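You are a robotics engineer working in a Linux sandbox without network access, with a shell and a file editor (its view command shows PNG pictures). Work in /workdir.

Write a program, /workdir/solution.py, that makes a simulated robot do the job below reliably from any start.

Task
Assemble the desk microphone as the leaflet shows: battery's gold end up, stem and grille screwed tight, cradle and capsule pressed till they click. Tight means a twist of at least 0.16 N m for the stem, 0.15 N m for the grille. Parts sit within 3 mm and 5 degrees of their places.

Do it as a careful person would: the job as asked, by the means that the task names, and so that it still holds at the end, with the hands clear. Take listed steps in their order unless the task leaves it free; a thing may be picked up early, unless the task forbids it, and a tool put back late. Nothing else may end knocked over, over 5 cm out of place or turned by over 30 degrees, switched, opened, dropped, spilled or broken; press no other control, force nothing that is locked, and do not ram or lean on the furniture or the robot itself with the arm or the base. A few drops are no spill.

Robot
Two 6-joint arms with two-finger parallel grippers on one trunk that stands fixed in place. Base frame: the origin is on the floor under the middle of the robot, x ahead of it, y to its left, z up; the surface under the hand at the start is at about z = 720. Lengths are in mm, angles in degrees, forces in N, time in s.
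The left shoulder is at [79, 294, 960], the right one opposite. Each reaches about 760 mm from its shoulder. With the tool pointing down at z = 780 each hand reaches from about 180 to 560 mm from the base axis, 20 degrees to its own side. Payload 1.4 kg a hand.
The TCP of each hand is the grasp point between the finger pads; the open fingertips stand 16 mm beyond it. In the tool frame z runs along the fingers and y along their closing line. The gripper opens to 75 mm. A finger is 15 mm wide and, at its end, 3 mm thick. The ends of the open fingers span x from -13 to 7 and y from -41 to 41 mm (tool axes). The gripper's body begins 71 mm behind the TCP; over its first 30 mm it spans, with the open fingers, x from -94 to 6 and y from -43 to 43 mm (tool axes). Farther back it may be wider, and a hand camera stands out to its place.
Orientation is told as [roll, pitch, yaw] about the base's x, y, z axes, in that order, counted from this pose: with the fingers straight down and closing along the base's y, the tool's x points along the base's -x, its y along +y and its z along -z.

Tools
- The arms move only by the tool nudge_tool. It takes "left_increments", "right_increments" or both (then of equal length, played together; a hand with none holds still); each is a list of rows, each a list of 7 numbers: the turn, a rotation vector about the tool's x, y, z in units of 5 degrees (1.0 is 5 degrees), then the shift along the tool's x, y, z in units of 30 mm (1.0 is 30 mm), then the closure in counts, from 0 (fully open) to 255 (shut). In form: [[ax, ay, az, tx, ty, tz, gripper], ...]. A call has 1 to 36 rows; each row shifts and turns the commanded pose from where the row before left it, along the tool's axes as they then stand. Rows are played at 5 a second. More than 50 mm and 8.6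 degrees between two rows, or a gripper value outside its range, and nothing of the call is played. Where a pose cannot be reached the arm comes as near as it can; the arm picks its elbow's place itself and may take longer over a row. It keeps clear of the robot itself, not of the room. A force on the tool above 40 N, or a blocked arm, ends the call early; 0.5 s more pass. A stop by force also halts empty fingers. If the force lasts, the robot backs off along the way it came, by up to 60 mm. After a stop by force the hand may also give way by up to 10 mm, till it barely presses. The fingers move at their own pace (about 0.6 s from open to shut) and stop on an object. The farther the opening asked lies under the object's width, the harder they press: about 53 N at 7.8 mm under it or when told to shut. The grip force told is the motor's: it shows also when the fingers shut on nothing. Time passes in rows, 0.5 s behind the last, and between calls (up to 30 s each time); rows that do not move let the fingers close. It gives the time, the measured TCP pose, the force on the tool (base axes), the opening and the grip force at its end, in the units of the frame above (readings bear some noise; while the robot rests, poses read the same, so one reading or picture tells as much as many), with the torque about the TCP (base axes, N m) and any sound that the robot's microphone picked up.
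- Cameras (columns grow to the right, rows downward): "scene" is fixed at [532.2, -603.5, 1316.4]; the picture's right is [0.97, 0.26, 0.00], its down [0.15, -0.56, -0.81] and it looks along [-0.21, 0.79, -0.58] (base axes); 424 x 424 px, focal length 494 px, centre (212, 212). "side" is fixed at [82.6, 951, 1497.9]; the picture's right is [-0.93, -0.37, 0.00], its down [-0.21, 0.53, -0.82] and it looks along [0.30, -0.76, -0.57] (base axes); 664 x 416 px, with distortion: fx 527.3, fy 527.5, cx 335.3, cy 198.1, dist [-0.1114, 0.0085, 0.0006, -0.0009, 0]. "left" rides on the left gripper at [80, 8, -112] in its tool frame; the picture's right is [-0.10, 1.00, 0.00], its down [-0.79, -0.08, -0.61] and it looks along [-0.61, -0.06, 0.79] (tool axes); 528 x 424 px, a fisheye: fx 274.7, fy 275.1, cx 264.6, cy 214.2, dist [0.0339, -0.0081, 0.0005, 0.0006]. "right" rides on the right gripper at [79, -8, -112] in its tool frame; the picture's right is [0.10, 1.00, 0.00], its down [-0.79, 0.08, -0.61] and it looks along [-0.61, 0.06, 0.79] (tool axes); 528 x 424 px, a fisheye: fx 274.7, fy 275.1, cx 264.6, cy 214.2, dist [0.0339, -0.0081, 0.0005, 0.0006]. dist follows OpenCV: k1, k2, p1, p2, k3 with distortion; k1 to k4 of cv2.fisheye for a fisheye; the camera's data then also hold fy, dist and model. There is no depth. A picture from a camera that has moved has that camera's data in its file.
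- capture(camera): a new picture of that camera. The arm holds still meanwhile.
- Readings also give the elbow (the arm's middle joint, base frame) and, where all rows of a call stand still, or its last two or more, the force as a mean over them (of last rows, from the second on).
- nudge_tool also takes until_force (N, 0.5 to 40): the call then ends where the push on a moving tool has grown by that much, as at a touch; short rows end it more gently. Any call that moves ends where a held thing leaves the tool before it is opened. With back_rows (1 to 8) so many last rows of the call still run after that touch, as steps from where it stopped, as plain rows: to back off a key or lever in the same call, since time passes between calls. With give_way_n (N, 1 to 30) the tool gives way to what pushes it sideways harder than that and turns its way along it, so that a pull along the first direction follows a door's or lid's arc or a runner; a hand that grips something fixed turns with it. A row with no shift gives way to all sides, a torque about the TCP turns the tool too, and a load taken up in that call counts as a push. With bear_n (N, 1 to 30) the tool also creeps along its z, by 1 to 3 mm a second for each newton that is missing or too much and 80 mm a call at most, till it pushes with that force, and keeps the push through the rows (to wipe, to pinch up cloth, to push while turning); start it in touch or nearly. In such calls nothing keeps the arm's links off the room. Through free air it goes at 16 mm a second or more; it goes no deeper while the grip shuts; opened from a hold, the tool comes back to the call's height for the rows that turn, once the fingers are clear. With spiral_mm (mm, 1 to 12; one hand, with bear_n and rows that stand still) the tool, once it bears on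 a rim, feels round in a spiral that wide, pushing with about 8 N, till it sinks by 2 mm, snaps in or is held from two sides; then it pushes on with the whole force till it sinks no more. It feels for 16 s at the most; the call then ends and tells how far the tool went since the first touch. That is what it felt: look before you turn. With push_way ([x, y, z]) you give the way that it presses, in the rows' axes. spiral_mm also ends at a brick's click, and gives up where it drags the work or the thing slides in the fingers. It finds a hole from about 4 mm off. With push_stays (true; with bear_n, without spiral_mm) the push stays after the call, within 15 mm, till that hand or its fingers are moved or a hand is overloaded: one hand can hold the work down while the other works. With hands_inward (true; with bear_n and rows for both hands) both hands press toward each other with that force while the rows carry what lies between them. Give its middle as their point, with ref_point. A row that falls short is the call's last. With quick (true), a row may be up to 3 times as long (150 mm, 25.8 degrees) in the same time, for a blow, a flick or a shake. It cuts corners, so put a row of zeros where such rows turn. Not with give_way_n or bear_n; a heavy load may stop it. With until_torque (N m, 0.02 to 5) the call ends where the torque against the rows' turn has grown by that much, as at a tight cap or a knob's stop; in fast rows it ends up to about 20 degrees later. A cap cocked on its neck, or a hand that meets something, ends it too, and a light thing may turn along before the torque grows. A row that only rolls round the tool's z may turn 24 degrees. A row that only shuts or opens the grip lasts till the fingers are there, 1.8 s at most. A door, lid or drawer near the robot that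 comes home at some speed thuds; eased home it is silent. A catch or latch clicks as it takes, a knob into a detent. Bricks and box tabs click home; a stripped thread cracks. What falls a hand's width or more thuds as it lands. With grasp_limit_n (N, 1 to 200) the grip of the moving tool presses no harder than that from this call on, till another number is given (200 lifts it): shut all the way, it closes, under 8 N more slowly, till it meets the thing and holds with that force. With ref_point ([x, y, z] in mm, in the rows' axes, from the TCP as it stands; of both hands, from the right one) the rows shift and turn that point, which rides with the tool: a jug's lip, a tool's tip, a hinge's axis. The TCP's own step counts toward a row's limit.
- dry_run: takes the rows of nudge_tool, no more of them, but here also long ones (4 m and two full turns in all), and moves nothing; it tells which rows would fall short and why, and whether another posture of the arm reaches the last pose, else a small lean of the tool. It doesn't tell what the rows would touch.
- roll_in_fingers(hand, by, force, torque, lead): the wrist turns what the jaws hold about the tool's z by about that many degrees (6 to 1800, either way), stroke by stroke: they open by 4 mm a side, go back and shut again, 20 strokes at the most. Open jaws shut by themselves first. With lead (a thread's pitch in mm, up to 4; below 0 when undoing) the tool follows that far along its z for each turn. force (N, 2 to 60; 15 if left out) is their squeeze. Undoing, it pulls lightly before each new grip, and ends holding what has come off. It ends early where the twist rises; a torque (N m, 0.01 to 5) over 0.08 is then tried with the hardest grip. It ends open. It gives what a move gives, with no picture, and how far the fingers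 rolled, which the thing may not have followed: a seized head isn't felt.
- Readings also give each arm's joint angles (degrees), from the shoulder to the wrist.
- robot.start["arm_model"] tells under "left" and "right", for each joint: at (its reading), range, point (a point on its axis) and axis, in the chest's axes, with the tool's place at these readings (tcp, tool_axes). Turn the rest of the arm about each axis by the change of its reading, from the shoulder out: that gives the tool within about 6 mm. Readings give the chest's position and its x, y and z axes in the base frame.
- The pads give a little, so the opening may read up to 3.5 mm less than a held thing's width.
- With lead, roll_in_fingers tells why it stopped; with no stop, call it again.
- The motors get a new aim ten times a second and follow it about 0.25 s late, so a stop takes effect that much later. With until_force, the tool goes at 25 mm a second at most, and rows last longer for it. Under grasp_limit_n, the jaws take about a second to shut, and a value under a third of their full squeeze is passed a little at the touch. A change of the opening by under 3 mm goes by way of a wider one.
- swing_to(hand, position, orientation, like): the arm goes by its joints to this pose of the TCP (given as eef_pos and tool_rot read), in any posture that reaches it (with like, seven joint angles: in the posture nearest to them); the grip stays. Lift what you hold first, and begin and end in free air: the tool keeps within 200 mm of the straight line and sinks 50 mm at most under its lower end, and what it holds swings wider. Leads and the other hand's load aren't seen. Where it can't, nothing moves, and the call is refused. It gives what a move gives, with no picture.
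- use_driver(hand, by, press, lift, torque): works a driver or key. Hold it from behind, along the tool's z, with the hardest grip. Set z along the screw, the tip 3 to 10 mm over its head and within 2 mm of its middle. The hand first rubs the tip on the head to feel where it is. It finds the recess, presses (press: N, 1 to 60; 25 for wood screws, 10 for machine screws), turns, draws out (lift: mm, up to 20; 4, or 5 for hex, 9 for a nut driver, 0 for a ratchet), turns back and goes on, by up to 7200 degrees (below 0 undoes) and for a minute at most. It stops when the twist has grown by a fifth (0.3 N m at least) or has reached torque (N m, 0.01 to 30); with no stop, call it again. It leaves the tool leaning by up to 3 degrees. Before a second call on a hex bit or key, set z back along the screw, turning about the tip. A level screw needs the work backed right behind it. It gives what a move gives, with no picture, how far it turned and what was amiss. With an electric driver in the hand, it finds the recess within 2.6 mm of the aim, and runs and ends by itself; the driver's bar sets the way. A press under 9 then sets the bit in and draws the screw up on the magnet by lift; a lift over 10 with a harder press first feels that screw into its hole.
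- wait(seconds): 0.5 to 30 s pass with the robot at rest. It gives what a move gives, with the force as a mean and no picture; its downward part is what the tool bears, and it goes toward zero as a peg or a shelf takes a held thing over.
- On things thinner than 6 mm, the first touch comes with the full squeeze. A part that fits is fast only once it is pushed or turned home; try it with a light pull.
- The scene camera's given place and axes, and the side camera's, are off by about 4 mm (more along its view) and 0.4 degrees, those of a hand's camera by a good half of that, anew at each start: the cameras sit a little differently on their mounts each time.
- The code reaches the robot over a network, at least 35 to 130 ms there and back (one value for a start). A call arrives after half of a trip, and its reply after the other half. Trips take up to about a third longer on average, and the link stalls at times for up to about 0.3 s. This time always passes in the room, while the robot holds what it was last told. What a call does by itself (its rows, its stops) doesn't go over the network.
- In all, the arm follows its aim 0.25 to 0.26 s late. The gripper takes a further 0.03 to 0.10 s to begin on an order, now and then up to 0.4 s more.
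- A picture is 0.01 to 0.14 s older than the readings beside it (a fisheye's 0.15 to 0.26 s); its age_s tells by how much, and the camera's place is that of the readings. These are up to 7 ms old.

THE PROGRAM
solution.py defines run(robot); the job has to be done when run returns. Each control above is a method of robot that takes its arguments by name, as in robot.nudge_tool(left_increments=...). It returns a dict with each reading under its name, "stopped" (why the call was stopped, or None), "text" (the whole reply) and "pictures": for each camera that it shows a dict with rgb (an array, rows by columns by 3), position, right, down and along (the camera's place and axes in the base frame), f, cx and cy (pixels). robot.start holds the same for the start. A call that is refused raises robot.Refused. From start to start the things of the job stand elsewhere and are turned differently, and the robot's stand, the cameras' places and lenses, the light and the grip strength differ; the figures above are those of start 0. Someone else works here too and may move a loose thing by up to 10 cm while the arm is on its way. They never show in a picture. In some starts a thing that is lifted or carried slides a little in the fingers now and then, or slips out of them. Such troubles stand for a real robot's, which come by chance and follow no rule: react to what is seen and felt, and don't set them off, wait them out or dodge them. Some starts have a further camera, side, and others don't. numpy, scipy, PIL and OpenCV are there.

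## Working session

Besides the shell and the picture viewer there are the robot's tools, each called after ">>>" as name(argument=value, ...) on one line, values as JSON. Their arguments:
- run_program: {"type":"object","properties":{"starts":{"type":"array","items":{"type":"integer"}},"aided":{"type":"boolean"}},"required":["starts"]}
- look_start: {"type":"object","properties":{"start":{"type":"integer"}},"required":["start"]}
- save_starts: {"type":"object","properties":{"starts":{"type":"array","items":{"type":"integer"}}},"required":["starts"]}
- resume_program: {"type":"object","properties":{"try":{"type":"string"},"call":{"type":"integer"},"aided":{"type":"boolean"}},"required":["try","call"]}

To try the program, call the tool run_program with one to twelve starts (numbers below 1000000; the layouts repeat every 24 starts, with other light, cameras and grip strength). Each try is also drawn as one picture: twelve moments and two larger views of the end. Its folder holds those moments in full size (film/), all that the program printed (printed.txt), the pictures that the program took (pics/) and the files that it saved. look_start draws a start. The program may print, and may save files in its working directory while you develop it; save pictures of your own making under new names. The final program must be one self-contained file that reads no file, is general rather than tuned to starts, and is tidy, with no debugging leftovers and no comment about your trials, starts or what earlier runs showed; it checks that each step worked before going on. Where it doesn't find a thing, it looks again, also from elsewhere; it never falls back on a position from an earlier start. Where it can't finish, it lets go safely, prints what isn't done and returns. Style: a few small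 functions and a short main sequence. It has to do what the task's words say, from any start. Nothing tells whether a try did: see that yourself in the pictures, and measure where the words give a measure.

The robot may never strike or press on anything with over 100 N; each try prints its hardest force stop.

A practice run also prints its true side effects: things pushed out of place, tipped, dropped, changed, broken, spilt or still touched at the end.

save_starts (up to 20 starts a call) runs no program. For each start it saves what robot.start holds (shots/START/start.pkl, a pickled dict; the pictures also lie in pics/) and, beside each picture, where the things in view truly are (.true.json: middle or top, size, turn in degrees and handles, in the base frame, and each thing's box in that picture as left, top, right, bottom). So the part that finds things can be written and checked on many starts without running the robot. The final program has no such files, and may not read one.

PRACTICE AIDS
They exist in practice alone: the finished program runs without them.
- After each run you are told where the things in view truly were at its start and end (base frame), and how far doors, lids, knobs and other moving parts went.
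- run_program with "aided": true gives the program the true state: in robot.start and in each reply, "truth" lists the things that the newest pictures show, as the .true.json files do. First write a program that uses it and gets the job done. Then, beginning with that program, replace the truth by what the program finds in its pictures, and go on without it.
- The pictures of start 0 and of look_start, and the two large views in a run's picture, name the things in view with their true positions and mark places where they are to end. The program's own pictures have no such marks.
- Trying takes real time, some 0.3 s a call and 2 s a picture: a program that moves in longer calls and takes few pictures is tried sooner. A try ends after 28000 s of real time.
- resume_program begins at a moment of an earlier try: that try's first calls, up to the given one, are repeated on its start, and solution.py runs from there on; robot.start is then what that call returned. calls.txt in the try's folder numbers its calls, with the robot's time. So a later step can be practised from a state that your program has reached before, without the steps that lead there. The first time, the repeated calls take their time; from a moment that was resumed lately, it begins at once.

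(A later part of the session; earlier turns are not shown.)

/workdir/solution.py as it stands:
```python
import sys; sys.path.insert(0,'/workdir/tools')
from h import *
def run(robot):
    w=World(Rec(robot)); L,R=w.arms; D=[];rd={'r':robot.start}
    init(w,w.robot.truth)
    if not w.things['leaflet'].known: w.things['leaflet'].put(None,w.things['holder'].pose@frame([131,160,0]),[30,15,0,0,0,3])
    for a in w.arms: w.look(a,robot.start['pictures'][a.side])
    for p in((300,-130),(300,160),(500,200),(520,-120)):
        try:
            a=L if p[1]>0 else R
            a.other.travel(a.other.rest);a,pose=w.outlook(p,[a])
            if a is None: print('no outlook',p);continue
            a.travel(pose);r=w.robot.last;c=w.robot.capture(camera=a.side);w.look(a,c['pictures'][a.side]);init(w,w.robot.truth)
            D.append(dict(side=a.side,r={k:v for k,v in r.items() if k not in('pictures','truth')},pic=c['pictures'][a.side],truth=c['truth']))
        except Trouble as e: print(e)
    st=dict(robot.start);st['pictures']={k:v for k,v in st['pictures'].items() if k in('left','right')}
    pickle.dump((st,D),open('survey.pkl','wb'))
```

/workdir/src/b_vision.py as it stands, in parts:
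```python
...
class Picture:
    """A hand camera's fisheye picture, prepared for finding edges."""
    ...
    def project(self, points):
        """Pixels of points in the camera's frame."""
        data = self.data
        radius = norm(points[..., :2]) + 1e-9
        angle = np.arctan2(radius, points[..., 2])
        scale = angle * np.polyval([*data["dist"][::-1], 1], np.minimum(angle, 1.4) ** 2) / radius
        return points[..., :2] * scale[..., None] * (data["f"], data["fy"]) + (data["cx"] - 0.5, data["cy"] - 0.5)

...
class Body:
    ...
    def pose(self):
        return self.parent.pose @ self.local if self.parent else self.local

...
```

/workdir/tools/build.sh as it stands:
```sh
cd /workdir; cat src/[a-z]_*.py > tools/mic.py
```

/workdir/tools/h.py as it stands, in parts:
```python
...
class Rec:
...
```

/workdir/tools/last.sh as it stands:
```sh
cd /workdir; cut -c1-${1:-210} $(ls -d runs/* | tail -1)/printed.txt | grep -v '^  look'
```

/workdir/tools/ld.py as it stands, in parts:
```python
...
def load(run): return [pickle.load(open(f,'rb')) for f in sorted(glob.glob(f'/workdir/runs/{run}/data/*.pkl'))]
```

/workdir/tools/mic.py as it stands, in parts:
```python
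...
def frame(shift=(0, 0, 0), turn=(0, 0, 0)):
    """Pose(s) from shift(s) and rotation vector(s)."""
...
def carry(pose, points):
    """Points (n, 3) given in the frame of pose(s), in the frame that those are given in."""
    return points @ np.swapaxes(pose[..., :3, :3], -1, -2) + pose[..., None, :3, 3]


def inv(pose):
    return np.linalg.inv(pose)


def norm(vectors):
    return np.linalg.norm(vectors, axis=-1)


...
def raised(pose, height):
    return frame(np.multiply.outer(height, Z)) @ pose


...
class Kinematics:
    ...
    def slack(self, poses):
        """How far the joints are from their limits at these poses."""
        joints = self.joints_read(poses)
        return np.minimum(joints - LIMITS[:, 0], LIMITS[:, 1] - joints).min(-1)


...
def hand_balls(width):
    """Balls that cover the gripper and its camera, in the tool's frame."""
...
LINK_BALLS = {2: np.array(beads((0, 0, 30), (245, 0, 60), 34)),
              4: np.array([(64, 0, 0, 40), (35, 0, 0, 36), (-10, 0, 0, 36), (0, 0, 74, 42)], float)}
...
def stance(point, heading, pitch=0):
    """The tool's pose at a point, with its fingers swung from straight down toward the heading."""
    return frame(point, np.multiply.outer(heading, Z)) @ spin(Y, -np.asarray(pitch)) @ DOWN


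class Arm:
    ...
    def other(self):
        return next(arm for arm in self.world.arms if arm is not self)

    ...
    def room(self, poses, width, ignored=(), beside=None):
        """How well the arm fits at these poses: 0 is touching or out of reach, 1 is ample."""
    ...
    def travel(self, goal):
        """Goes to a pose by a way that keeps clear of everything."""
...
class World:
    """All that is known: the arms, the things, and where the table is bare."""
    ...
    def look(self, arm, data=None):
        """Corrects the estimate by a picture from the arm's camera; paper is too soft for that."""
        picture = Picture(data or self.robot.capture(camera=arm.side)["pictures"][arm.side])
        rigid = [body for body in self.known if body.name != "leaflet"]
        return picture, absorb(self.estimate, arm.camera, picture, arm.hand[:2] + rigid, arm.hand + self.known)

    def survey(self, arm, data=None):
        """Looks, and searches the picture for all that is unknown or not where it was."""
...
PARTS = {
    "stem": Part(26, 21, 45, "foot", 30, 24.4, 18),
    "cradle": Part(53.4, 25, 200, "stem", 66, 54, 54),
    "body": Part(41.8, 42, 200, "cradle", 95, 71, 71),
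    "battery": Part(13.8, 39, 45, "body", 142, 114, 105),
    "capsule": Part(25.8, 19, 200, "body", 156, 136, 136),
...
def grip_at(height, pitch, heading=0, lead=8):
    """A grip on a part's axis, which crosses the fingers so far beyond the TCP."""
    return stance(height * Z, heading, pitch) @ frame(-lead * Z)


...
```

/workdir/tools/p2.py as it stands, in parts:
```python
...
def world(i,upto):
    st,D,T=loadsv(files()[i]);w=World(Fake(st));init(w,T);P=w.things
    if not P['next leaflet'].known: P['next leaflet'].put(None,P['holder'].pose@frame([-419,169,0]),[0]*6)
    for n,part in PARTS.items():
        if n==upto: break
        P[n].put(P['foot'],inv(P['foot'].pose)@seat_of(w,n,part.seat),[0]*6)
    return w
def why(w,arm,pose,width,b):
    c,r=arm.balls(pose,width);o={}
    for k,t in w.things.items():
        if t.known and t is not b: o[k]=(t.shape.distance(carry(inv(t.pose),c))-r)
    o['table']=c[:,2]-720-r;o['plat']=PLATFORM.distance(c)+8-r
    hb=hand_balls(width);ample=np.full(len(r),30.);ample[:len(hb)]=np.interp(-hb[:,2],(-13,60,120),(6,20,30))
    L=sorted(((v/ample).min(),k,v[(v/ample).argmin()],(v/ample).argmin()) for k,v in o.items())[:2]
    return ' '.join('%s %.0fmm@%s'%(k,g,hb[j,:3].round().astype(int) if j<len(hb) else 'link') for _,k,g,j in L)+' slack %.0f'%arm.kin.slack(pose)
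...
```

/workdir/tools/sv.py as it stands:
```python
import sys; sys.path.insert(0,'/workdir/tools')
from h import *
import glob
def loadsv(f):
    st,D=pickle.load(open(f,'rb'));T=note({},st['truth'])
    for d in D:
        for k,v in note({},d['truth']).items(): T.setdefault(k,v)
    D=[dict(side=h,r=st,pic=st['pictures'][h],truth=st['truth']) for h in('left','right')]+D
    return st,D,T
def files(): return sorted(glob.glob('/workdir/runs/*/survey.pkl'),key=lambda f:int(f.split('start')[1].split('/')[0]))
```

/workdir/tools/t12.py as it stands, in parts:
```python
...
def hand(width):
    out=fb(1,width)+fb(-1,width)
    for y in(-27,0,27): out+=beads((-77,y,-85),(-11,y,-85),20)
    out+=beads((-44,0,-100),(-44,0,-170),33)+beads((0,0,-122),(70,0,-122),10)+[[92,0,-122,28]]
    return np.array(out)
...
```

```bash
cd /workdir; cat tools/m.py | cut -c1-240; for r in 017 016 015 014 013; do echo "=== $r"; cat runs/${r}_*/solution.py | head -45; done 2>/dev/null | cut -c1-240 | head -150
```

```text
from h import *
YAWS=np.arange(0,360,10.)
def smooth(r): return r+.05*np.roll(r,1)+.05*np.roll(r,-1)+.05*np.roll(r,2)+.05*np.roll(r,-2)
def pick(w,a,n,h,wd,force,pitch=0,yaws=YAWS,kind=0):
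    b=w.p[n];G=stance(h*Z,kind,pitch)
    for o in w.arms:
        if o is not a: o.travel(o.rest)
    c=b.pose@spin(Z,yaws)@G; room=np.minimum(a.room(c,wd+20,[b]),a.room(c@frame(-40*Z),wd+20,[b]))
    y=yaws[smooth(room).argmax()];print(n,'room',room.max())
    goal=lambda: b.pose@spin(Z,y)@G
    a.set_grip(wd+20);a.travel(goal()@frame(-40*Z));w.look(a,n+'_hover')
    for d in(25,12): a.line(goal()@frame(-d*Z))
    w.look(a,n+'_at')
    for d in(5,0): a.line(goal()@frame(-d*Z))
    a.set_grip(0,grasp_limit_n=force);st(a,'shut');print('   miss',(inv(goal())@a.pose)[:3,3],turn_of(inv(goal())@a.pose))
    l=inv(a.pose)@b.pose@spin(Z,y);l[1,3]=0;b.put(a.kin,l,np.zeros(6));b.slacken([.8,.3,.6,.3,.3,.3]);a.held=b
    a.line(raised(a.pose,30));w.look(a,n+'_held');print('in hand',(l@inv(b.local))[:3,3],turn_of(l@inv(b.local)),tr(w,n))
def over(w,a,n,z,wd,yaws=YAWS,at=STUD):
    b=a.held;f=w.p['foot']
    seat=lambda y,z: f.pose@frame([0,at,z])@spin(Z,y)@inv(b.local)
    a.held=None;room=a.room(seat(yaws,z),wd+14,[b]);a.held=b
    y=yaws[smooth(room).argmax()];print('room',room.max())
    a.travel(seat(y,z+36));w.look(a,n+'_over');E=[]
    for d in(24,15,10,6,3):
        a.line(seat(y,z+d));E.append((inv(f.pose@frame([0,at,z+d]))@b.pose)[:3,3])
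        if d in(15,6): w.look(a,n+'_near')
    print('  err',*E);print('  truth',tr(w,n),'est',b.pose[:3,3],'aim',(f.pose@frame([0,at,z]))[:3,3],tr(w,'foot'))
def bear(w,a,force,rows=10,**k):
    r=a.play([np.eye(4)]*rows,bear_n=force,push_way=(a.pose[:3,:3].T@-Z).tolist(),**k);st(a,'bear %d bottom %.1f'%(force,a.held.pose[2,3]-720));return a.held.pose[2,3]-720
def let(w,a,n,wd,at=STUD):
    b=a.held;z=b.pose[2,3]-720;a.set_grip(wd+14);b.put(w.p['foot'],frame([0,at,z]),[.3,.3,3,0,0,0]);a.held=None
    a.line(raised(a.pose,35));w.look(a,n+'_done');print('DONE',n,tr(w,n),w.robot.truth[NAMES[n]]['foot_top_z'],b.local[:3,3])
def screw(w,R,n,h,wd,y0,y1):
    P=w.p
    c=lambda y,z: R.kin.solve(stance((P['foot'].pose@frame([0,STUD,z]))[:3,3],y))
    R.travel(stance(P[n].pose[:3,3]+(h+40)*Z,y0));R.line(stance(P[n].pose[:3,3]+h*Z,y0))
    for k in range(16):
        z=P[n].local[2,3]+h
        R.follow(c([y0],z));R.set_grip(0,grasp_limit_n=30)
        r=R.follow(c(np.linspace(y0,y1,22)[1:],R.pose[2,3]-720),bear_n=4,until_torque=.2);T=R.reads('torque')[2]
        if n=='grille': w.robot.capture(camera=R.side);print(k,T,tr(w,n),tr(w,'body'),tr(w,'cradle')[1],tr(w,'foot')[1],extra(r))
        if r['stopped']: break
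        R.set_grip(wd+14);R.follow(c(np.linspace(y1,y0,22),z));P[n].local[2,3]-=.6
    print('strokes',k+1)
=== 017
import sys; sys.path.insert(0,'/workdir/tools')
from m import *
def run(robot):
    w=restore('m',robot); L,R=w.arms; P=w.p
    c=lambda y,z: R.kin.solve(stance((P['foot'].pose@frame([0,STUD,z]))[:3,3],y))
    def rep(tag):
        w.robot.capture(camera='right');g,b,cr=[tr(w,n)[1] for n in('grille','body','cradle')]
        print(tag,'T',R.reads('torque'),'F',R.reads('force'),'g-b',(g-b)%360,'body',b,'cradle',cr,'foot',tr(w,'foot'),extra(R.reading))
    R.follow(c([100],162));rep('open')
    R.follow(c(np.linspace(100,80,6)[1:],162));rep('free turn')
    R.set_grip(0,grasp_limit_n=200);y=80
    for f in(2,10,20,30):
        R.play([np.eye(4)]*8,bear_n=f,push_stays=True);rep('bear')
        R.play([frame(turn=[0,0,3])]*10,bear_n=f);rep(f)
    R.set_grip(60)
=== 016
import sys; sys.path.insert(0,'/workdir/tools')
from m import *
def run(robot):
    w=restore('f',robot); L,R=w.arms; P=w.p;top=71
    P['battery'].put(P['foot'],frame([0,STUD,105]),[.2,.2,.3,0,0,0])
    b=P['capsule']
    res=[(a.room(b.pose@spin(Z,YAWS)@stance(27*Z,0,p),46,[b]).max(),a.side,p) for a in w.arms for p in(0,15,30,40,-15,-30)];print(res)
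    _,s,p=max(res,key=lambda r:r[0]-abs(r[2])/200);a=L if s=='left' else R
    pick(w,a,'capsule',27,26,200,p);over(w,a,'capsule',157,26);w.save('g')
    for f in(3,6,10,15,20): z=bear(w,a,f,6)
    print({k:v for k,v in a.reading.items() if not k.startswith(('left','right','text','truth'))})
    if z>150: return
    let(w,a,'capsule',26);w.save('h');top=P['capsule'].local[2,3]+32
    pick(w,R,'sleeve',24,35,15,-15);over(w,R,'sleeve',top,35);w.save('i')
    for f in(2,5,10): z=bear(w,R,f,10)
    if z>top-10: return
    let(w,R,'sleeve',35);w.save('j');top=P['sleeve'].local[2,3]+32
    pick(w,R,'grille',32,44,40);over(w,R,'grille',top,44);w.save('k')
    for f in(3,6): z=bear(w,R,f,14)
    if z>top-20: return
    let(w,R,'grille',44);w.save('l')
    screw(w,R,'grille',28,44,100,-60);w.save('m')
=== 015
import sys; sys.path.insert(0,'/workdir/tools')
from m import *
def run(robot):
    w=W(robot); w.init(); L,R=w.arms; P=w.p; rng=np.random.default_rng(1)
    L.travel(L.rest);log=[]
    for base in (stance([355,4,815],30),stance([460,-120,870],25,30)):
        R.travel(base);C=R.kin.read.copy();C0=C.copy()
        for k in range(90):
            kind=k//30
            if kind==0: T=frame(rng.normal(0,5,3))@C0
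            elif kind==1: T=frame(rng.normal(0,.6,3)+[0,0,-4 if k%10 else 36])@C
            else: T=frame(rng.normal(0,4,3))@C0
            steps=[inv(C)@T]
            if kind==2:
                j=joints_for(frame(-R.kin.mount)@T);amp=np.array([.3,1.2,.5,.5,.5,.5])
                Ps=frame(R.kin.mount)@joint_frames(j+np.outer([1,-.8,.6,-.45,.3,-.15,0],amp))[:,6]
                Ps=np.array([C,*Ps]);steps=inv(Ps[:-1])@Ps[1:]
            R.play(steps);C=T
            log.append((kind,joints_for(frame(-R.kin.mount)@C),R.kin.joints.copy(),(R.kin.read-C)[:3,3],R.reads('force')))
            if k%10==9:
                R.take(robot.wait(seconds=1.5));log.append((9,joints_for(frame(-R.kin.mount)@C),R.kin.joints.copy(),(R.kin.read-C)[:3,3],R.reads('force')))
    pickle.dump(log,open('/workdir/view/fr.pkl','wb'))
=== 014
import sys; sys.path.insert(0,'/workdir/tools')
from m import *
def run(robot):
    w=restore('d',robot); L,R=w.arms; P=w.p
    P['shield'].put(None,P['shield'].pose,[.5,.5,0,3,1,1])
    pick(w,L,'body',52,42,40);over(w,L,'body',95,42)
    bear(w,L,5,14);z=bear(w,L,12)
    if z>85: return
    let(w,L,'body',42);w.save('e')
    pick(w,R,'battery',49,14,20);top=P['body'].local[2,3];over(w,R,'battery',top+64,14)
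    z=bear(w,R,3,8)
    if z>top+55: return
    let(w,R,'battery',6);w.save('f')
    pick(w,L,'capsule',27,26,200,20);over(w,L,'capsule',top+71,26);w.save('g')
    for f in(3,6,10,15,20): z=bear(w,L,f,6)
    if z>top+68: return
    let(w,L,'capsule',26);w.save('h')
    pick(w,R,'sleeve',24,35,15,-15);over(w,R,'sleeve',top+96,35);w.save('i')
    for f in(2,5,10): z=bear(w,R,f,10)
    if z>top+85: return
    let(w,R,'sleeve',35);w.save('j')
    pick(w,R,'grille',32,44,40);over(w,R,'grille',top+103,44);w.save('k')
    for f in(3,6): z=bear(w,R,f,14)
    if z>top+85: return
    let(w,R,'grille',44);w.save('l')
=== 013
import sys; sys.path.insert(0,'/workdir/tools')
from m import *
def run(robot):
    w=W(robot); w.init(); L,R=w.arms; P=w.p
    w.look(L);w.look(R);L.travel(L.rest);w.look(L)
    pick(w,R,'stem',26,26,30,-15);over(w,R,'stem',30,26)
    if bear(w,R,5)>26: return
    let(w,R,'stem',26);screw(w,R,'stem',26,26,100,-60)
    R.set_grip(0,grasp_limit_n=200);R.play([spin(Z,3)]*6,bear_n=15);st(R,'tight');R.set_grip(40);R.line(raised(R.pose,60))
    P['stem'].put(P['foot'],frame([0,STUD,18]),[.2,.2,.5,0,0,0]);w.look(R,'stem');print(tr(w,'stem'))
    pick(w,L,'cradle',28,54,200);over(w,L,'cradle',66,54);w.save('c')
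    for f in(5,10,15,20,25,30): z=bear(w,L,f)
    if z>60: return
    let(w,L,'cradle',54);w.save('d')
```

```bash
cd /workdir; ls runs | head -30; for r in 012 011 010 009; do echo "=== $r"; grep -c . runs/${r}_*/solution.py; grep -n -i "until_torque" runs/${r}_*/solution.py | cut -c1-240; done; tail -30 runs/020_start23/printed.txt | cut -c1-220
```

```text
002_start1
004_start7
005_start18
005_start23
005_start4
006_start23
007_start23
008_start23
009_start23
010_start23
011_start23
012_start23
013_start23
014_start23
015_start23
016_start23
017_start23
018_start23
019_start23
020_start23
021_start23
022_start23
023_start23
024_start24
024_start25
024_start26
025_start25
026_start24
026_start26
026_start27
=== 012
43
36:        r=R.follow(c(np.linspace(100,-60,22)[1:],R.pose[2,3]-720),bear_n=4,until_torque=.2)
=== 011
8
=== 010
34
13:        r=R.follow(about(np.linspace(y,-60,int(abs(y+60)/8)+2)[1:],R.pose[2,3]),bear_n=4,until_torque=.2); st(R,'turn %.0f'%yaw())
=== 009
15
13:        r=R.follow(about(np.linspace(y,-60,int(abs(y+60)/8)+2)[1:],R.pose[2,3]),bear_n=4,until_torque=.3); st(R,'turn %.0f'%yaw())
  look 57 hold jump [-0.47 -0.89 -0.23] hand:0.79/0.88 hand:0.90/0.93 foot:0.82/0.84 body:0.84/0.70 crad:0.55/0.50 gril:0.59/0.59 shie:0.86/0.94 stem:0.61/0.74 leaf:0.85/0.97
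  look 58 hold jump [1.47 1.22 0.23] hand:0.83/0.91 hand:0.90/0.95 foot:0.81/0.82 body:0.84/0.55 crad:0.52/0.30! gril:0.60/0.67 stem:0.59/0.77 leaf:0.84/0.95
miss [ 0.35  1.88 -1.3 ]
held t 740.7 pos [351.49  16.13 826.76] F [-0.9, 2.0, 1.9] T [0.14, 0.05, 0.01] w 41.2 g 55.3 []
  look 59 held jump [-0.46 -0.33 -0.04] hand:0.79/0.89 hand:0.73/0.67 foot:0.80/0.82 crad:0.49/0.26! stem:0.54/0.63 leaf:0.83/0.93
[ 3.  3.  5.  8. 12. 15. 12. 10.  8.  6.  5.  3.  3.  3.  2.  2.  0. -1. -3. -5. -8. -8. -8. -8. -6. -3. -3. -4. -4. -4. -3. -4. -5. -8. -9. -8. -8. -6. -8. -8. -8. -7. -5.]
  look 60 top jump [-1.52  1.84  1.51] hand:0.85/0.86 hand:0.86/0.91 foot:0.55/0.61 hold:0.43/0.44 crad:0.39/0.35 gril:0.56/0.43 shie:0.64/0.69 leaf:0.74/1.00
  look 61 top jump [-0.62  0.28 -4.02] hand:0.88/0.93 hand:0.90/0.98 foot:0.47/0.49 hold:0.15/0.04! body:0.76/0.86 crad:0.30/0.23 gril:0.66/0.77 shie:0.15/0.06! leaf:0.56/0.47
gripped T [ 0.02 -0.02 -0.04] F [ 0.  -0.8  0.9] LT [0.14 0.05 0.01] g-b 196.0 body 137.0 cradle -149.0 ([356.0, 5.0, 877.0], -27.0, 0) []
saved o call 410
0 T [-0.18  0.    0.19] F [3.8 2.8 5. ] LT [0.14 0.05 0.01] g-b 195.0 body 137.0 cradle -149.0 ([356.0, 5.0, 877.0], -28.0, 0) []
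1 T [-0.24 -0.02  0.24] F [2.7 3.9 4.6] LT [0.14 0.05 0.01] g-b 191.0 body 137.0 cradle -149.0 ([356.0, 5.0, 877.0], -32.0, 0) []
2 T [-0.18 -0.04  0.2 ] F [1.4 1.1 3.9] LT [0.14 0.05 0.01] g-b 188.0 body 137.0 cradle -149.0 ([356.0, 5.0, 877.0], -35.0, 0) []
3 T [-0.1   0.07  0.29] F [2.8 1.4 4.8] LT [0.14 0.05 0.01] g-b 185.0 body 137.0 cradle -149.0 ([356.0, 5.0, 877.0], -38.0, 0) []
4 T [-0.08 -0.04  0.32] F [2.2 1.  4.4] LT [0.14 0.05 0.01] g-b 182.0 body 137.0 cradle -149.0 ([356.0, 5.0, 877.0], -41.0, 0) []
5 T [-0.15 -0.1   0.27] F [1.6 1.  5.5] LT [0.14 0.05 0.01] g-b 179.0 body 137.0 cradle -149.0 ([356.0, 5.0, 877.0], -44.0, 0) []
6 T [-0.17  0.06  0.59] F [2.7 0.2 5. ] LT [0.14 0.05 0.01] g-b 177.0 body 137.0 cradle -149.0 ([355.0, 5.0, 877.0], -46.0, 0) []
7 T [-0.01 -0.12  0.62] F [ 0.3 -1.1  4.7] LT [0.14 0.05 0.01] g-b 177.0 body 134.0 cradle -149.0 ([355.0, 6.0, 877.0], -49.0, 0) []
open T [-0.02  0.02  0.04] F [-1.5 -0.7  2.6] LT [0.14 0.05 0.01] g-b 177.0 body 134.0 cradle -149.0 ([355.0, 6.0, 877.0], -49.0, 0) []
```

```bash
cd /workdir; cat > tools/p3.py <<'EOF'
import sys; sys.path.insert(0,'/workdir/tools')
from p2 import *
for arg in sys.argv[1:]:
    i,n=arg.split(':');w=world(int(i),n);b=w.things[n];part=PARTS[n]
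    print(arg,'at',b.pose[:2,3],'leaflet frame',(inv(w.things['leaflet'].pose)@b.pose)[:2,3],{k:(t.pose-b.pose)[:2,3] for k,t in w.things.items() if t is not b and norm((t.pose-b.pose)[:2,3])<140 and t.parent is None})
    for rise,lead,side in((0,8,0),(6,8,0),(10,8,0),(6,12,0),(10,12,0),(6,12,5),(6,12,-5)):
      R=[]
      for arm in w.arms:
        for pitch in np.arange(-45,66,3):
                hs=np.arange(0,360,4.);tool=b.pose@grip_at(part.grip+rise,pitch,hs,lead)@frame(side*X)
                r=arm.room(tool,part.width+11,[b],(arm.other.rest,75))
                r[arm.kin.slack(tool)<0]=-9;k=r.argmax();R.append((r[k],arm,pitch,rise,hs[k],tool[k]))
      for arm in w.arms:
        r,arm,p,rise,h,t=max((x for x in R if x[1] is arm),key=lambda x:x[0])
        if r>-1: print('   %.2f %s p%d +%d lead%d x%d h%.0f'%(r,arm.side,p,rise,lead,side,np.degrees(np.arctan2(-t[0,1],t[1,1]))),why(w,arm,t,part.width+11,b),'| back %.2f up %.2f'%tuple(arm.room(np.array([t@frame(-45*Z),raised(t,45)]),part.width+11,[b],(arm.other.rest,75))))
EOF
sh tools/build.sh; OMP_NUM_THREADS=1 python tools/p3.py 1:sleeve 8:capsule 22:battery
```

```text
1:sleeve at [730. -31.] leaflet frame [ 248.2 -123.7] {'grille': array([-99., -39.])}
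   -0.76 right p60 +0 lead8 x0 h13 table -23mm@[  92    0 -122] grille 1mm@[  35    0 -122] slack 8 | back -0.01 up 0.29
   -0.56 right p60 +6 lead8 x0 h29 table -17mm@[  92    0 -122] grille 2mm@[  47    0 -122] slack 11 | back 0.19 up 0.28
   -0.42 right p60 +10 lead8 x0 h33 table -13mm@[  92    0 -122] grille 8mm@[  47    0 -122] slack 7 | back 0.33 up 0.41
   -0.49 right p60 +6 lead12 x0 h5 table -15mm@[  92    0 -122] grille 15mm@[  92    0 -122] slack 0 | back 0.26 up 0.54
   -0.07 right p57 +10 lead12 x0 h21 table -2mm@[  92    0 -122] grille 7mm@[  58    0 -122] slack 3 | back 0.74 up 0.52
   -0.35 right p57 +6 lead12 x5 h13 table -10mm@[  92    0 -122] grille 9mm@[  47    0 -122] slack 2 | back 0.47 up 0.54
   -0.34 right p60 +6 lead12 x-5 h9 table -10mm@[  92    0 -122] grille 11mm@[  47    0 -122] slack 7 | back 0.41 up 0.49
8:capsule at [680.  28.] leaflet frame [ 171.1 -117.4] {'grille': array([-62., -46.]), 'sleeve': array([ -6., -98.])}
   0.36 left p48 +0 lead8 x0 h-45 foot 11mm@[  92    0 -122] leaflet 11mm@link slack 12 | back 0.34 up 0.36
   -0.13 right p54 +0 lead8 x0 h19 table -4mm@[  92    0 -122] grille -1mm@[ -2 -28 -58] slack 17 | back 0.28 up 1.00
   0.36 left p48 +6 lead8 x0 h-45 leaflet 11mm@link foot 15mm@[  92    0 -122] slack 13 | back 0.34 up 0.36
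   0.07 right p54 +6 lead8 x0 h11 table 2mm@[  92    0 -122] foot 7mm@[  92    0 -122] slack 8 | back 0.49 up 0.64
   0.37 left p51 +10 lead8 x0 h-45 leaflet 11mm@link foot 12mm@[  92    0 -122] slack 25 | back 0.35 up 0.37
   0.20 right p54 +10 lead8 x0 h11 table 6mm@[  92    0 -122] foot 8mm@[  92    0 -122] slack 9 | back 0.55 up 0.63
   0.36 left p51 +6 lead12 x0 h-45 foot 11mm@[  92    0 -122] leaflet 11mm@link slack 28 | back 0.35 up 0.37
   0.43 right p51 +6 lead12 x0 h23 table 13mm@[  92    0 -122] grille 11mm@[ -2 -28 -58] slack 10 | back 1.00 up 0.60
   0.37 left p51 +10 lead12 x0 h-45 leaflet 11mm@link foot 13mm@[  92    0 -122] slack 28 | back 0.35 up 0.37
   0.56 right p51 +10 lead12 x0 h31 table 17mm@[  92    0 -122] grille 15mm@[ -2 -28 -58] slack 11 | back 1.00 up 0.62
   0.35 left p48 +6 lead12 x5 h-45 leaflet 11mm@link foot 14mm@[  92    0 -122] slack 21 | back 0.33 up 0.35
   0.30 right p51 +6 lead12 x5 h31 table 9mm@[  92    0 -122] grille 7mm@[ -2 -28 -58] slack 16 | back 0.96 up 1.00
   0.37 left p51 +6 lead12 x-5 h-45 leaflet 11mm@link foot 13mm@[  92    0 -122] slack 25 | back 0.35 up 0.37
   0.28 right p54 +6 lead12 x-5 h15 table 8mm@[  92    0 -122] grille 9mm@[ -1 -25 -41] slack 16 | back 0.81 up 1.00
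22:battery at [535. -64.] leaflet frame [ -26. -117.] {'foot': array([-77., -76.]), 'holder': array([-35.,  55.]), 'leaflet': array([117., -26.]), 'shield': array([-35.,  55.])}
   -0.22 left p27 +0 lead8 x0 h-28 shield -7mm@[ -44    0 -135] leaflet 7mm@link slack 20 | back -0.94 up -0.20
   0.26 right p12 +0 lead8 x0 h-8 leaflet 5mm@[-82  22 -58] shield 6mm@[-11  27 -85] slack 22 | back -0.12 up 0.27
   -0.27 left p27 +6 lead8 x0 h-28 shield -7mm@[-11   0 -85] leaflet 7mm@link slack 19 | back -0.94 up -0.20
   0.27 right p12 +6 lead8 x0 h-8 shield 6mm@[-11  27 -85] leaflet 7mm@[-82  22 -58] slack 21 | back -0.11 up 0.28
   -0.28 left p63 +10 lead8 x0 h8 cradle -7mm@[-11 -27 -85] shield -7mm@[-77  27 -85] slack 40 | back 0.29 up -0.10
   0.32 right p12 +10 lead8 x0 h-12 shield 9mm@[  23    0 -122] leaflet 11mm@[ -44    0 -135] slack 20 | back 0.01 up 0.36
   -0.29 left p63 +6 lead12 x0 h8 cradle -7mm@[-11 -27 -85] shield -5mm@[-82  22 -58] slack 40 | back 0.36 up -0.05
   0.31 right p12 +6 lead12 x0 h-12 shield 9mm@[  23    0 -122] leaflet 11mm@[ -44    0 -135] slack 21 | back -0.02 up 0.35
   -0.26 left p63 +10 lead12 x0 h8 shield -5mm@[-82  22 -58] cradle -6mm@[-11 -27 -85] slack 40 | back 0.39 up -0.05
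   0.31 right p12 +10 lead12 x0 h-12 shield 8mm@[-11  27 -85] leaflet 11mm@[ -44    0 -135] slack 21 | back 0.04 up 0.38
   -0.27 left p63 +6 lead12 x5 h8 cradle -7mm@[-11 -27 -85] shield -5mm@[-82  22 -58] slack 40 | back 0.40 up -0.03
   0.28 right p9 +6 lead12 x5 h-12 leaflet 9mm@[ -44    0 -135] shield 8mm@[-11  27 -85] slack 11 | back 0.07 up 0.00
   -0.10 left p-42 +6 lead12 x-5 h88 leaflet -3mm@link shield -1mm@[ -2  22 -58] slack 0 | back -0.02 up -0.54
   0.29 right p15 +6 lead12 x-5 h-12 shield 9mm@[  23    0 -122] leaflet 9mm@[-82  22 -58] slack 28 | back -0.12 up 0.35
```

>>> look_start(start=1)

```text
t: 0.0
left_eef_pos: [332.9, 213.1, 958.4]
left_tool_rot: [0.1, 0.0, 0.0]
left_force: [-0.4, 0.3, -1.3]
left_torque: [0.0, 0.01, 0.0]
left_width: 75.1
left_grip_force: 0.0
left_joint angles: [15.4, 12.5, 0.0, 95.6, 72.0, 90.1, 15.4]
left_elbow: [135.0, 278.8, 1217.9]
right_eef_pos: [281.7, -434.8, 1018.8]
right_tool_rot: [-0.6, -0.2, -0.1]
right_force: [0.7, -0.2, 0.4]
right_torque: [0.01, 0.01, 0.0]
right_width: 75.1
right_grip_force: 0.1
right_joint angles: [-26.7, 5.8, 0.0, 89.7, 84.1, 90.5, -26.5]
right_elbow: [102.0, -321.0, 1223.1]
chest position: [-0.1, 0.2, 960.1]
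chest axes: [[1.0, 0.0, 0.0], [0.0, 1.0, 0.0], [0.0, 0.0, 1.0]]
pictures: runs/028_start1/pics/000_scene.png, runs/028_start1/pics/000_right.png, runs/028_start1/pics/000_left.png, runs/028_start1/pics/000_side.png
```

```bash
cd /workdir; python - <<'EOF'
from PIL import Image
a=Image.open('shots/1/pics/000_side.png') if __import__('os').path.exists('shots/1/pics/000_side.png') else Image.open('runs/028_start1/pics/000_side.png')
b=Image.open('shots/1/pics/000_scene.png')
im=Image.new('RGB',(1328+700,832));im.paste(a.resize((1328,832),Image.BICUBIC),(0,0));im.paste(b.resize((700,700),Image.BICUBIC),(1328,0));im.save('view/a.png')
EOF
```

```text
(no output)
```

View /workdir/view/a.png

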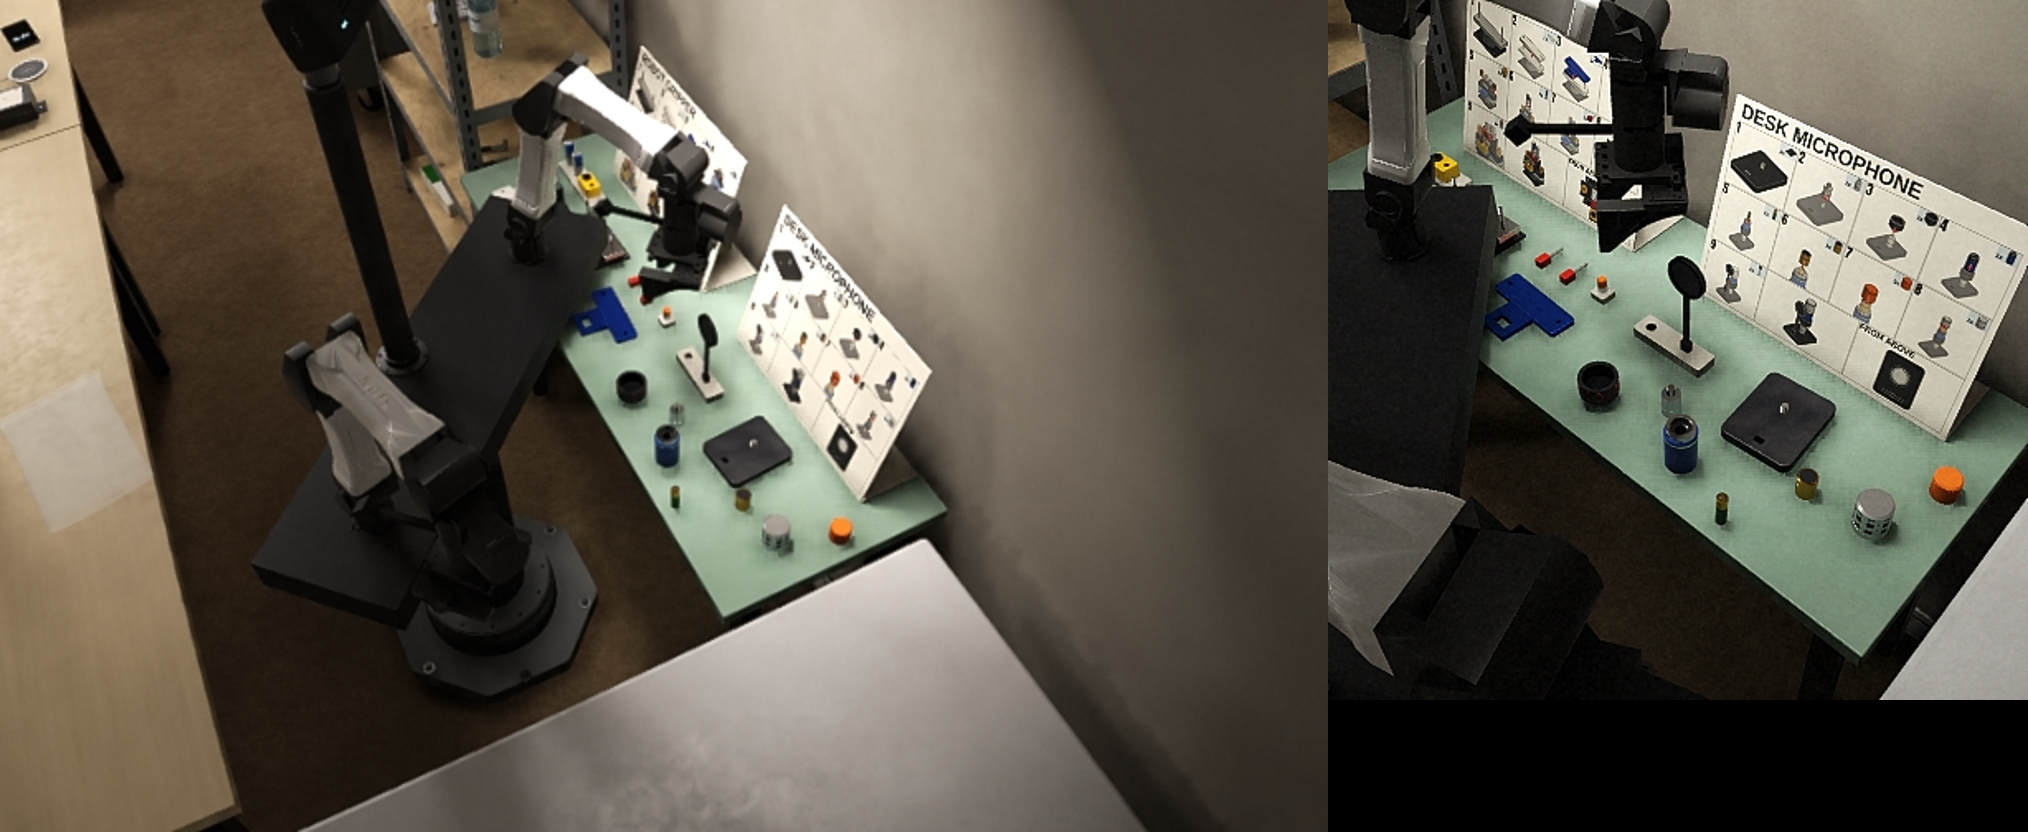

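```bash
cd /workdir; cat > solution.py <<'EOF'
import sys; sys.path.insert(0,'/workdir/tools')
from h import *
def run(robot):
    w=World(Rec(robot)); L,R=w.arms
    for a in w.arms: w.survey(a,robot.start['pictures'][a.side])
    R.travel(R.rest)
    D=[]
    for lp,rp in ((stance((400,30,830),0,0),stance((330,-130,930),85,50)),(stance((400,30,830),-70,0),stance((330,-130,930),70,50))):
        L.travel(lp);w.look(L);R.travel(rp);pic,S=w.look(R)
        D.append((pic.data,R.camera.pose,L.pose,L.kin.frames.copy()))
    pickle.dump(D,open('/workdir/view/hand.pkl','wb'))
EOF
```

```text
(no output)
```

>>> run_program(starts=[23])

```text
start 23: the program crashed; ended at 20 s after 5 calls; force stops 0; side effects: none; picture: runs/029_start23/film.png
truly, at the start (base frame, mm): cast foot middle [367.0, 3.0, 735.0], turned 83.0 degrees; microphone body middle [319.0, 124.0, 755.0], turned -130.0 degrees; battery middle [298.0, -140.0, 745.0], turned -166.0 degrees; foam sleeve middle [250.0, -46.0, 736.0], turned 147.0 degrees; pop shield middle [400.0, 141.0, 812.0], turned -90.0 degrees; stem middle [253.0, -109.0, 744.0], turned -69.0 degrees; shock cradle middle [342.0, 223.0, 740.0], turned -11.0 degrees; capsule middle [478.0, 34.0, 736.0], turned 166.0 degrees; grille middle [370.0, -128.0, 743.0], turned 128.0 degrees; link plug middle [410.0, 315.0, 740.0], turned -90.0 degrees; leaflet middle [572.0, -52.0, 867.0], turned -91.0 degrees; camera bracket middle [300.0, 377.0, 725.0], turned -94.0 degrees; lock pin middle [414.0, 380.0, 727.0], turned -90.0 degrees; lock pin middle [414.0, 435.0, 727.0], turned -90.0 degrees; thumb nut middle [261.0, 510.0, 733.0], turned -90.0 degrees
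truly, at the end (base frame, mm): cast foot middle [367.0, 3.0, 735.0], turned 83.0 degrees; microphone body middle [319.0, 124.0, 755.0], turned -130.0 degrees; battery middle [298.0, -140.0, 745.0], turned -166.0 degrees; foam sleeve middle [250.0, -46.0, 736.0], turned 147.0 degrees; pop shield middle [400.0, 141.0, 812.0], turned -90.0 degrees; stem middle [253.0, -109.0, 744.0], turned -69.0 degrees; shock cradle middle [342.0, 223.0, 740.0], turned -11.0 degrees; capsule middle [478.0, 34.0, 736.0], turned 166.0 degrees; grille middle [370.0, -128.0, 743.0], turned 128.0 degrees; leaflet middle [572.0, -52.0, 867.0], turned -91.0 degrees; link plug middle [410.0, 315.0, 740.0], turned -90.0 degrees; lock pin middle [414.0, 380.0, 727.0], turned -90.0 degrees; camera bracket middle [300.0, 377.0, 725.0], turned -94.0 degrees; lock pin middle [414.0, 435.0, 727.0], turned -90.0 degrees
Traceback (most recent call last):
  File "solution.py", line 9, in run
    L.travel(lp);w.look(L);R.travel(rp);pic,S=w.look(R)
    ~~~~~~~~^^^^
  File "/workdir/tools/mic.py", line 718, in travel
    raise Trouble(f"the {self.side} arm has no clear way")
mic.Trouble: the left arm has no clear way
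```

```bash
cd /workdir; cat > solution.py <<'EOF'
import sys; sys.path.insert(0,'/workdir/tools')
from h import *
def run(robot):
    w=World(Rec(robot)); L,R=w.arms
    for a in w.arms: w.survey(a,robot.start['pictures'][a.side])
    R.travel(R.rest)
    D=[]
    for lp,rp in ((stance((330,20,850),0,0),stance((280,-170,930),75,45)),(stance((330,20,850),-70,0),stance((280,-200,930),60,45))):
      try:
        print(L.room(lp[None],75),R.room(rp[None],75,beside=(lp,75)))
        L.travel(lp);w.look(L);R.travel(rp);pic,S=w.look(R)
        D.append((pic.data,R.camera.pose,L.pose,L.kin.frames.copy()))
      except Trouble as e: print(e)
    pickle.dump(D,open('/workdir/view/hand.pkl','wb'))
EOF
cat > tools/t18.py <<'EOF'
import sys; sys.path.insert(0,'/workdir/tools')
from h import *
D=pickle.load(open('view/hand.pkl','rb'));out=[]
for data,cam,pose,frames in D:
    pic=Picture(data);s=2
    im=cv2.resize((255*(data['rgb']/255)**.55).astype(np.uint8),None,fx=s,fy=s,interpolation=cv2.INTER_CUBIC)
    for f,B in ((6,hand_balls(75)[np.argsort(-hand_balls(75)[:,3])[:22]]),*LINK_BALLS.items()):
        c=carry(inv(cam)@frames[f],B[:,:3])
        for p,r in zip(c,B[:,3]):
            u=np.cross(p,X);u/=norm(u);v=np.cross(p,u);v/=norm(v);a=np.linspace(0,6.3,40)[:,None]
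            q=pic.project(p+r*(np.cos(a)*u+np.sin(a)*v))
            cv2.polylines(im,[((q+.5)*s).astype(np.int32)],True,(255,0,255) if f==6 else (255,255,0),1,cv2.LINE_AA)
    out.append(im)
Image.fromarray(np.hstack(out)).save('view/a.png')
EOF
```

```text
(no output)
```

>>> run_program(starts=[23])

```text
start 23: the program ran to its end; ended at 26 s after 9 calls; force stops 0; side effects: none; picture: runs/030_start23/film.png
truly, at the start (base frame, mm): cast foot middle [367.0, 3.0, 735.0], turned 83.0 degrees; microphone body middle [319.0, 124.0, 755.0], turned -130.0 degrees; battery middle [298.0, -140.0, 745.0], turned -166.0 degrees; foam sleeve middle [250.0, -46.0, 736.0], turned 147.0 degrees; pop shield middle [400.0, 141.0, 812.0], turned -90.0 degrees; stem middle [253.0, -109.0, 744.0], turned -69.0 degrees; shock cradle middle [342.0, 223.0, 740.0], turned -11.0 degrees; capsule middle [478.0, 34.0, 736.0], turned 166.0 degrees; grille middle [370.0, -128.0, 743.0], turned 128.0 degrees; link plug middle [410.0, 315.0, 740.0], turned -90.0 degrees; leaflet middle [572.0, -52.0, 867.0], turned -91.0 degrees; camera bracket middle [300.0, 377.0, 725.0], turned -94.0 degrees; lock pin middle [414.0, 380.0, 727.0], turned -90.0 degrees; lock pin middle [414.0, 435.0, 727.0], turned -90.0 degrees; thumb nut middle [261.0, 510.0, 733.0], turned -90.0 degrees
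truly, at the end (base frame, mm): cast foot middle [367.0, 3.0, 735.0], turned 83.0 degrees; microphone body middle [319.0, 124.0, 755.0], turned -130.0 degrees; battery middle [298.0, -140.0, 745.0], turned -166.0 degrees; foam sleeve middle [250.0, -46.0, 736.0], turned 147.0 degrees; pop shield middle [400.0, 141.0, 812.0], turned -90.0 degrees; stem middle [253.0, -109.0, 744.0], turned -69.0 degrees; shock cradle middle [342.0, 223.0, 740.0], turned -11.0 degrees; capsule middle [478.0, 34.0, 736.0], turned 166.0 degrees; grille middle [370.0, -128.0, 743.0], turned 128.0 degrees; leaflet middle [572.0, -52.0, 867.0], turned -91.0 degrees; link plug middle [410.0, 315.0, 740.0], turned -90.0 degrees; camera bracket middle [300.0, 377.0, 725.0], turned -94.0 degrees
[1.] [1.]
[1.] [1.]
```

```bash
cd /workdir; sh tools/last.sh; python tools/t18.py
```

```text
[1.] [1.]
[1.] [1.]
```

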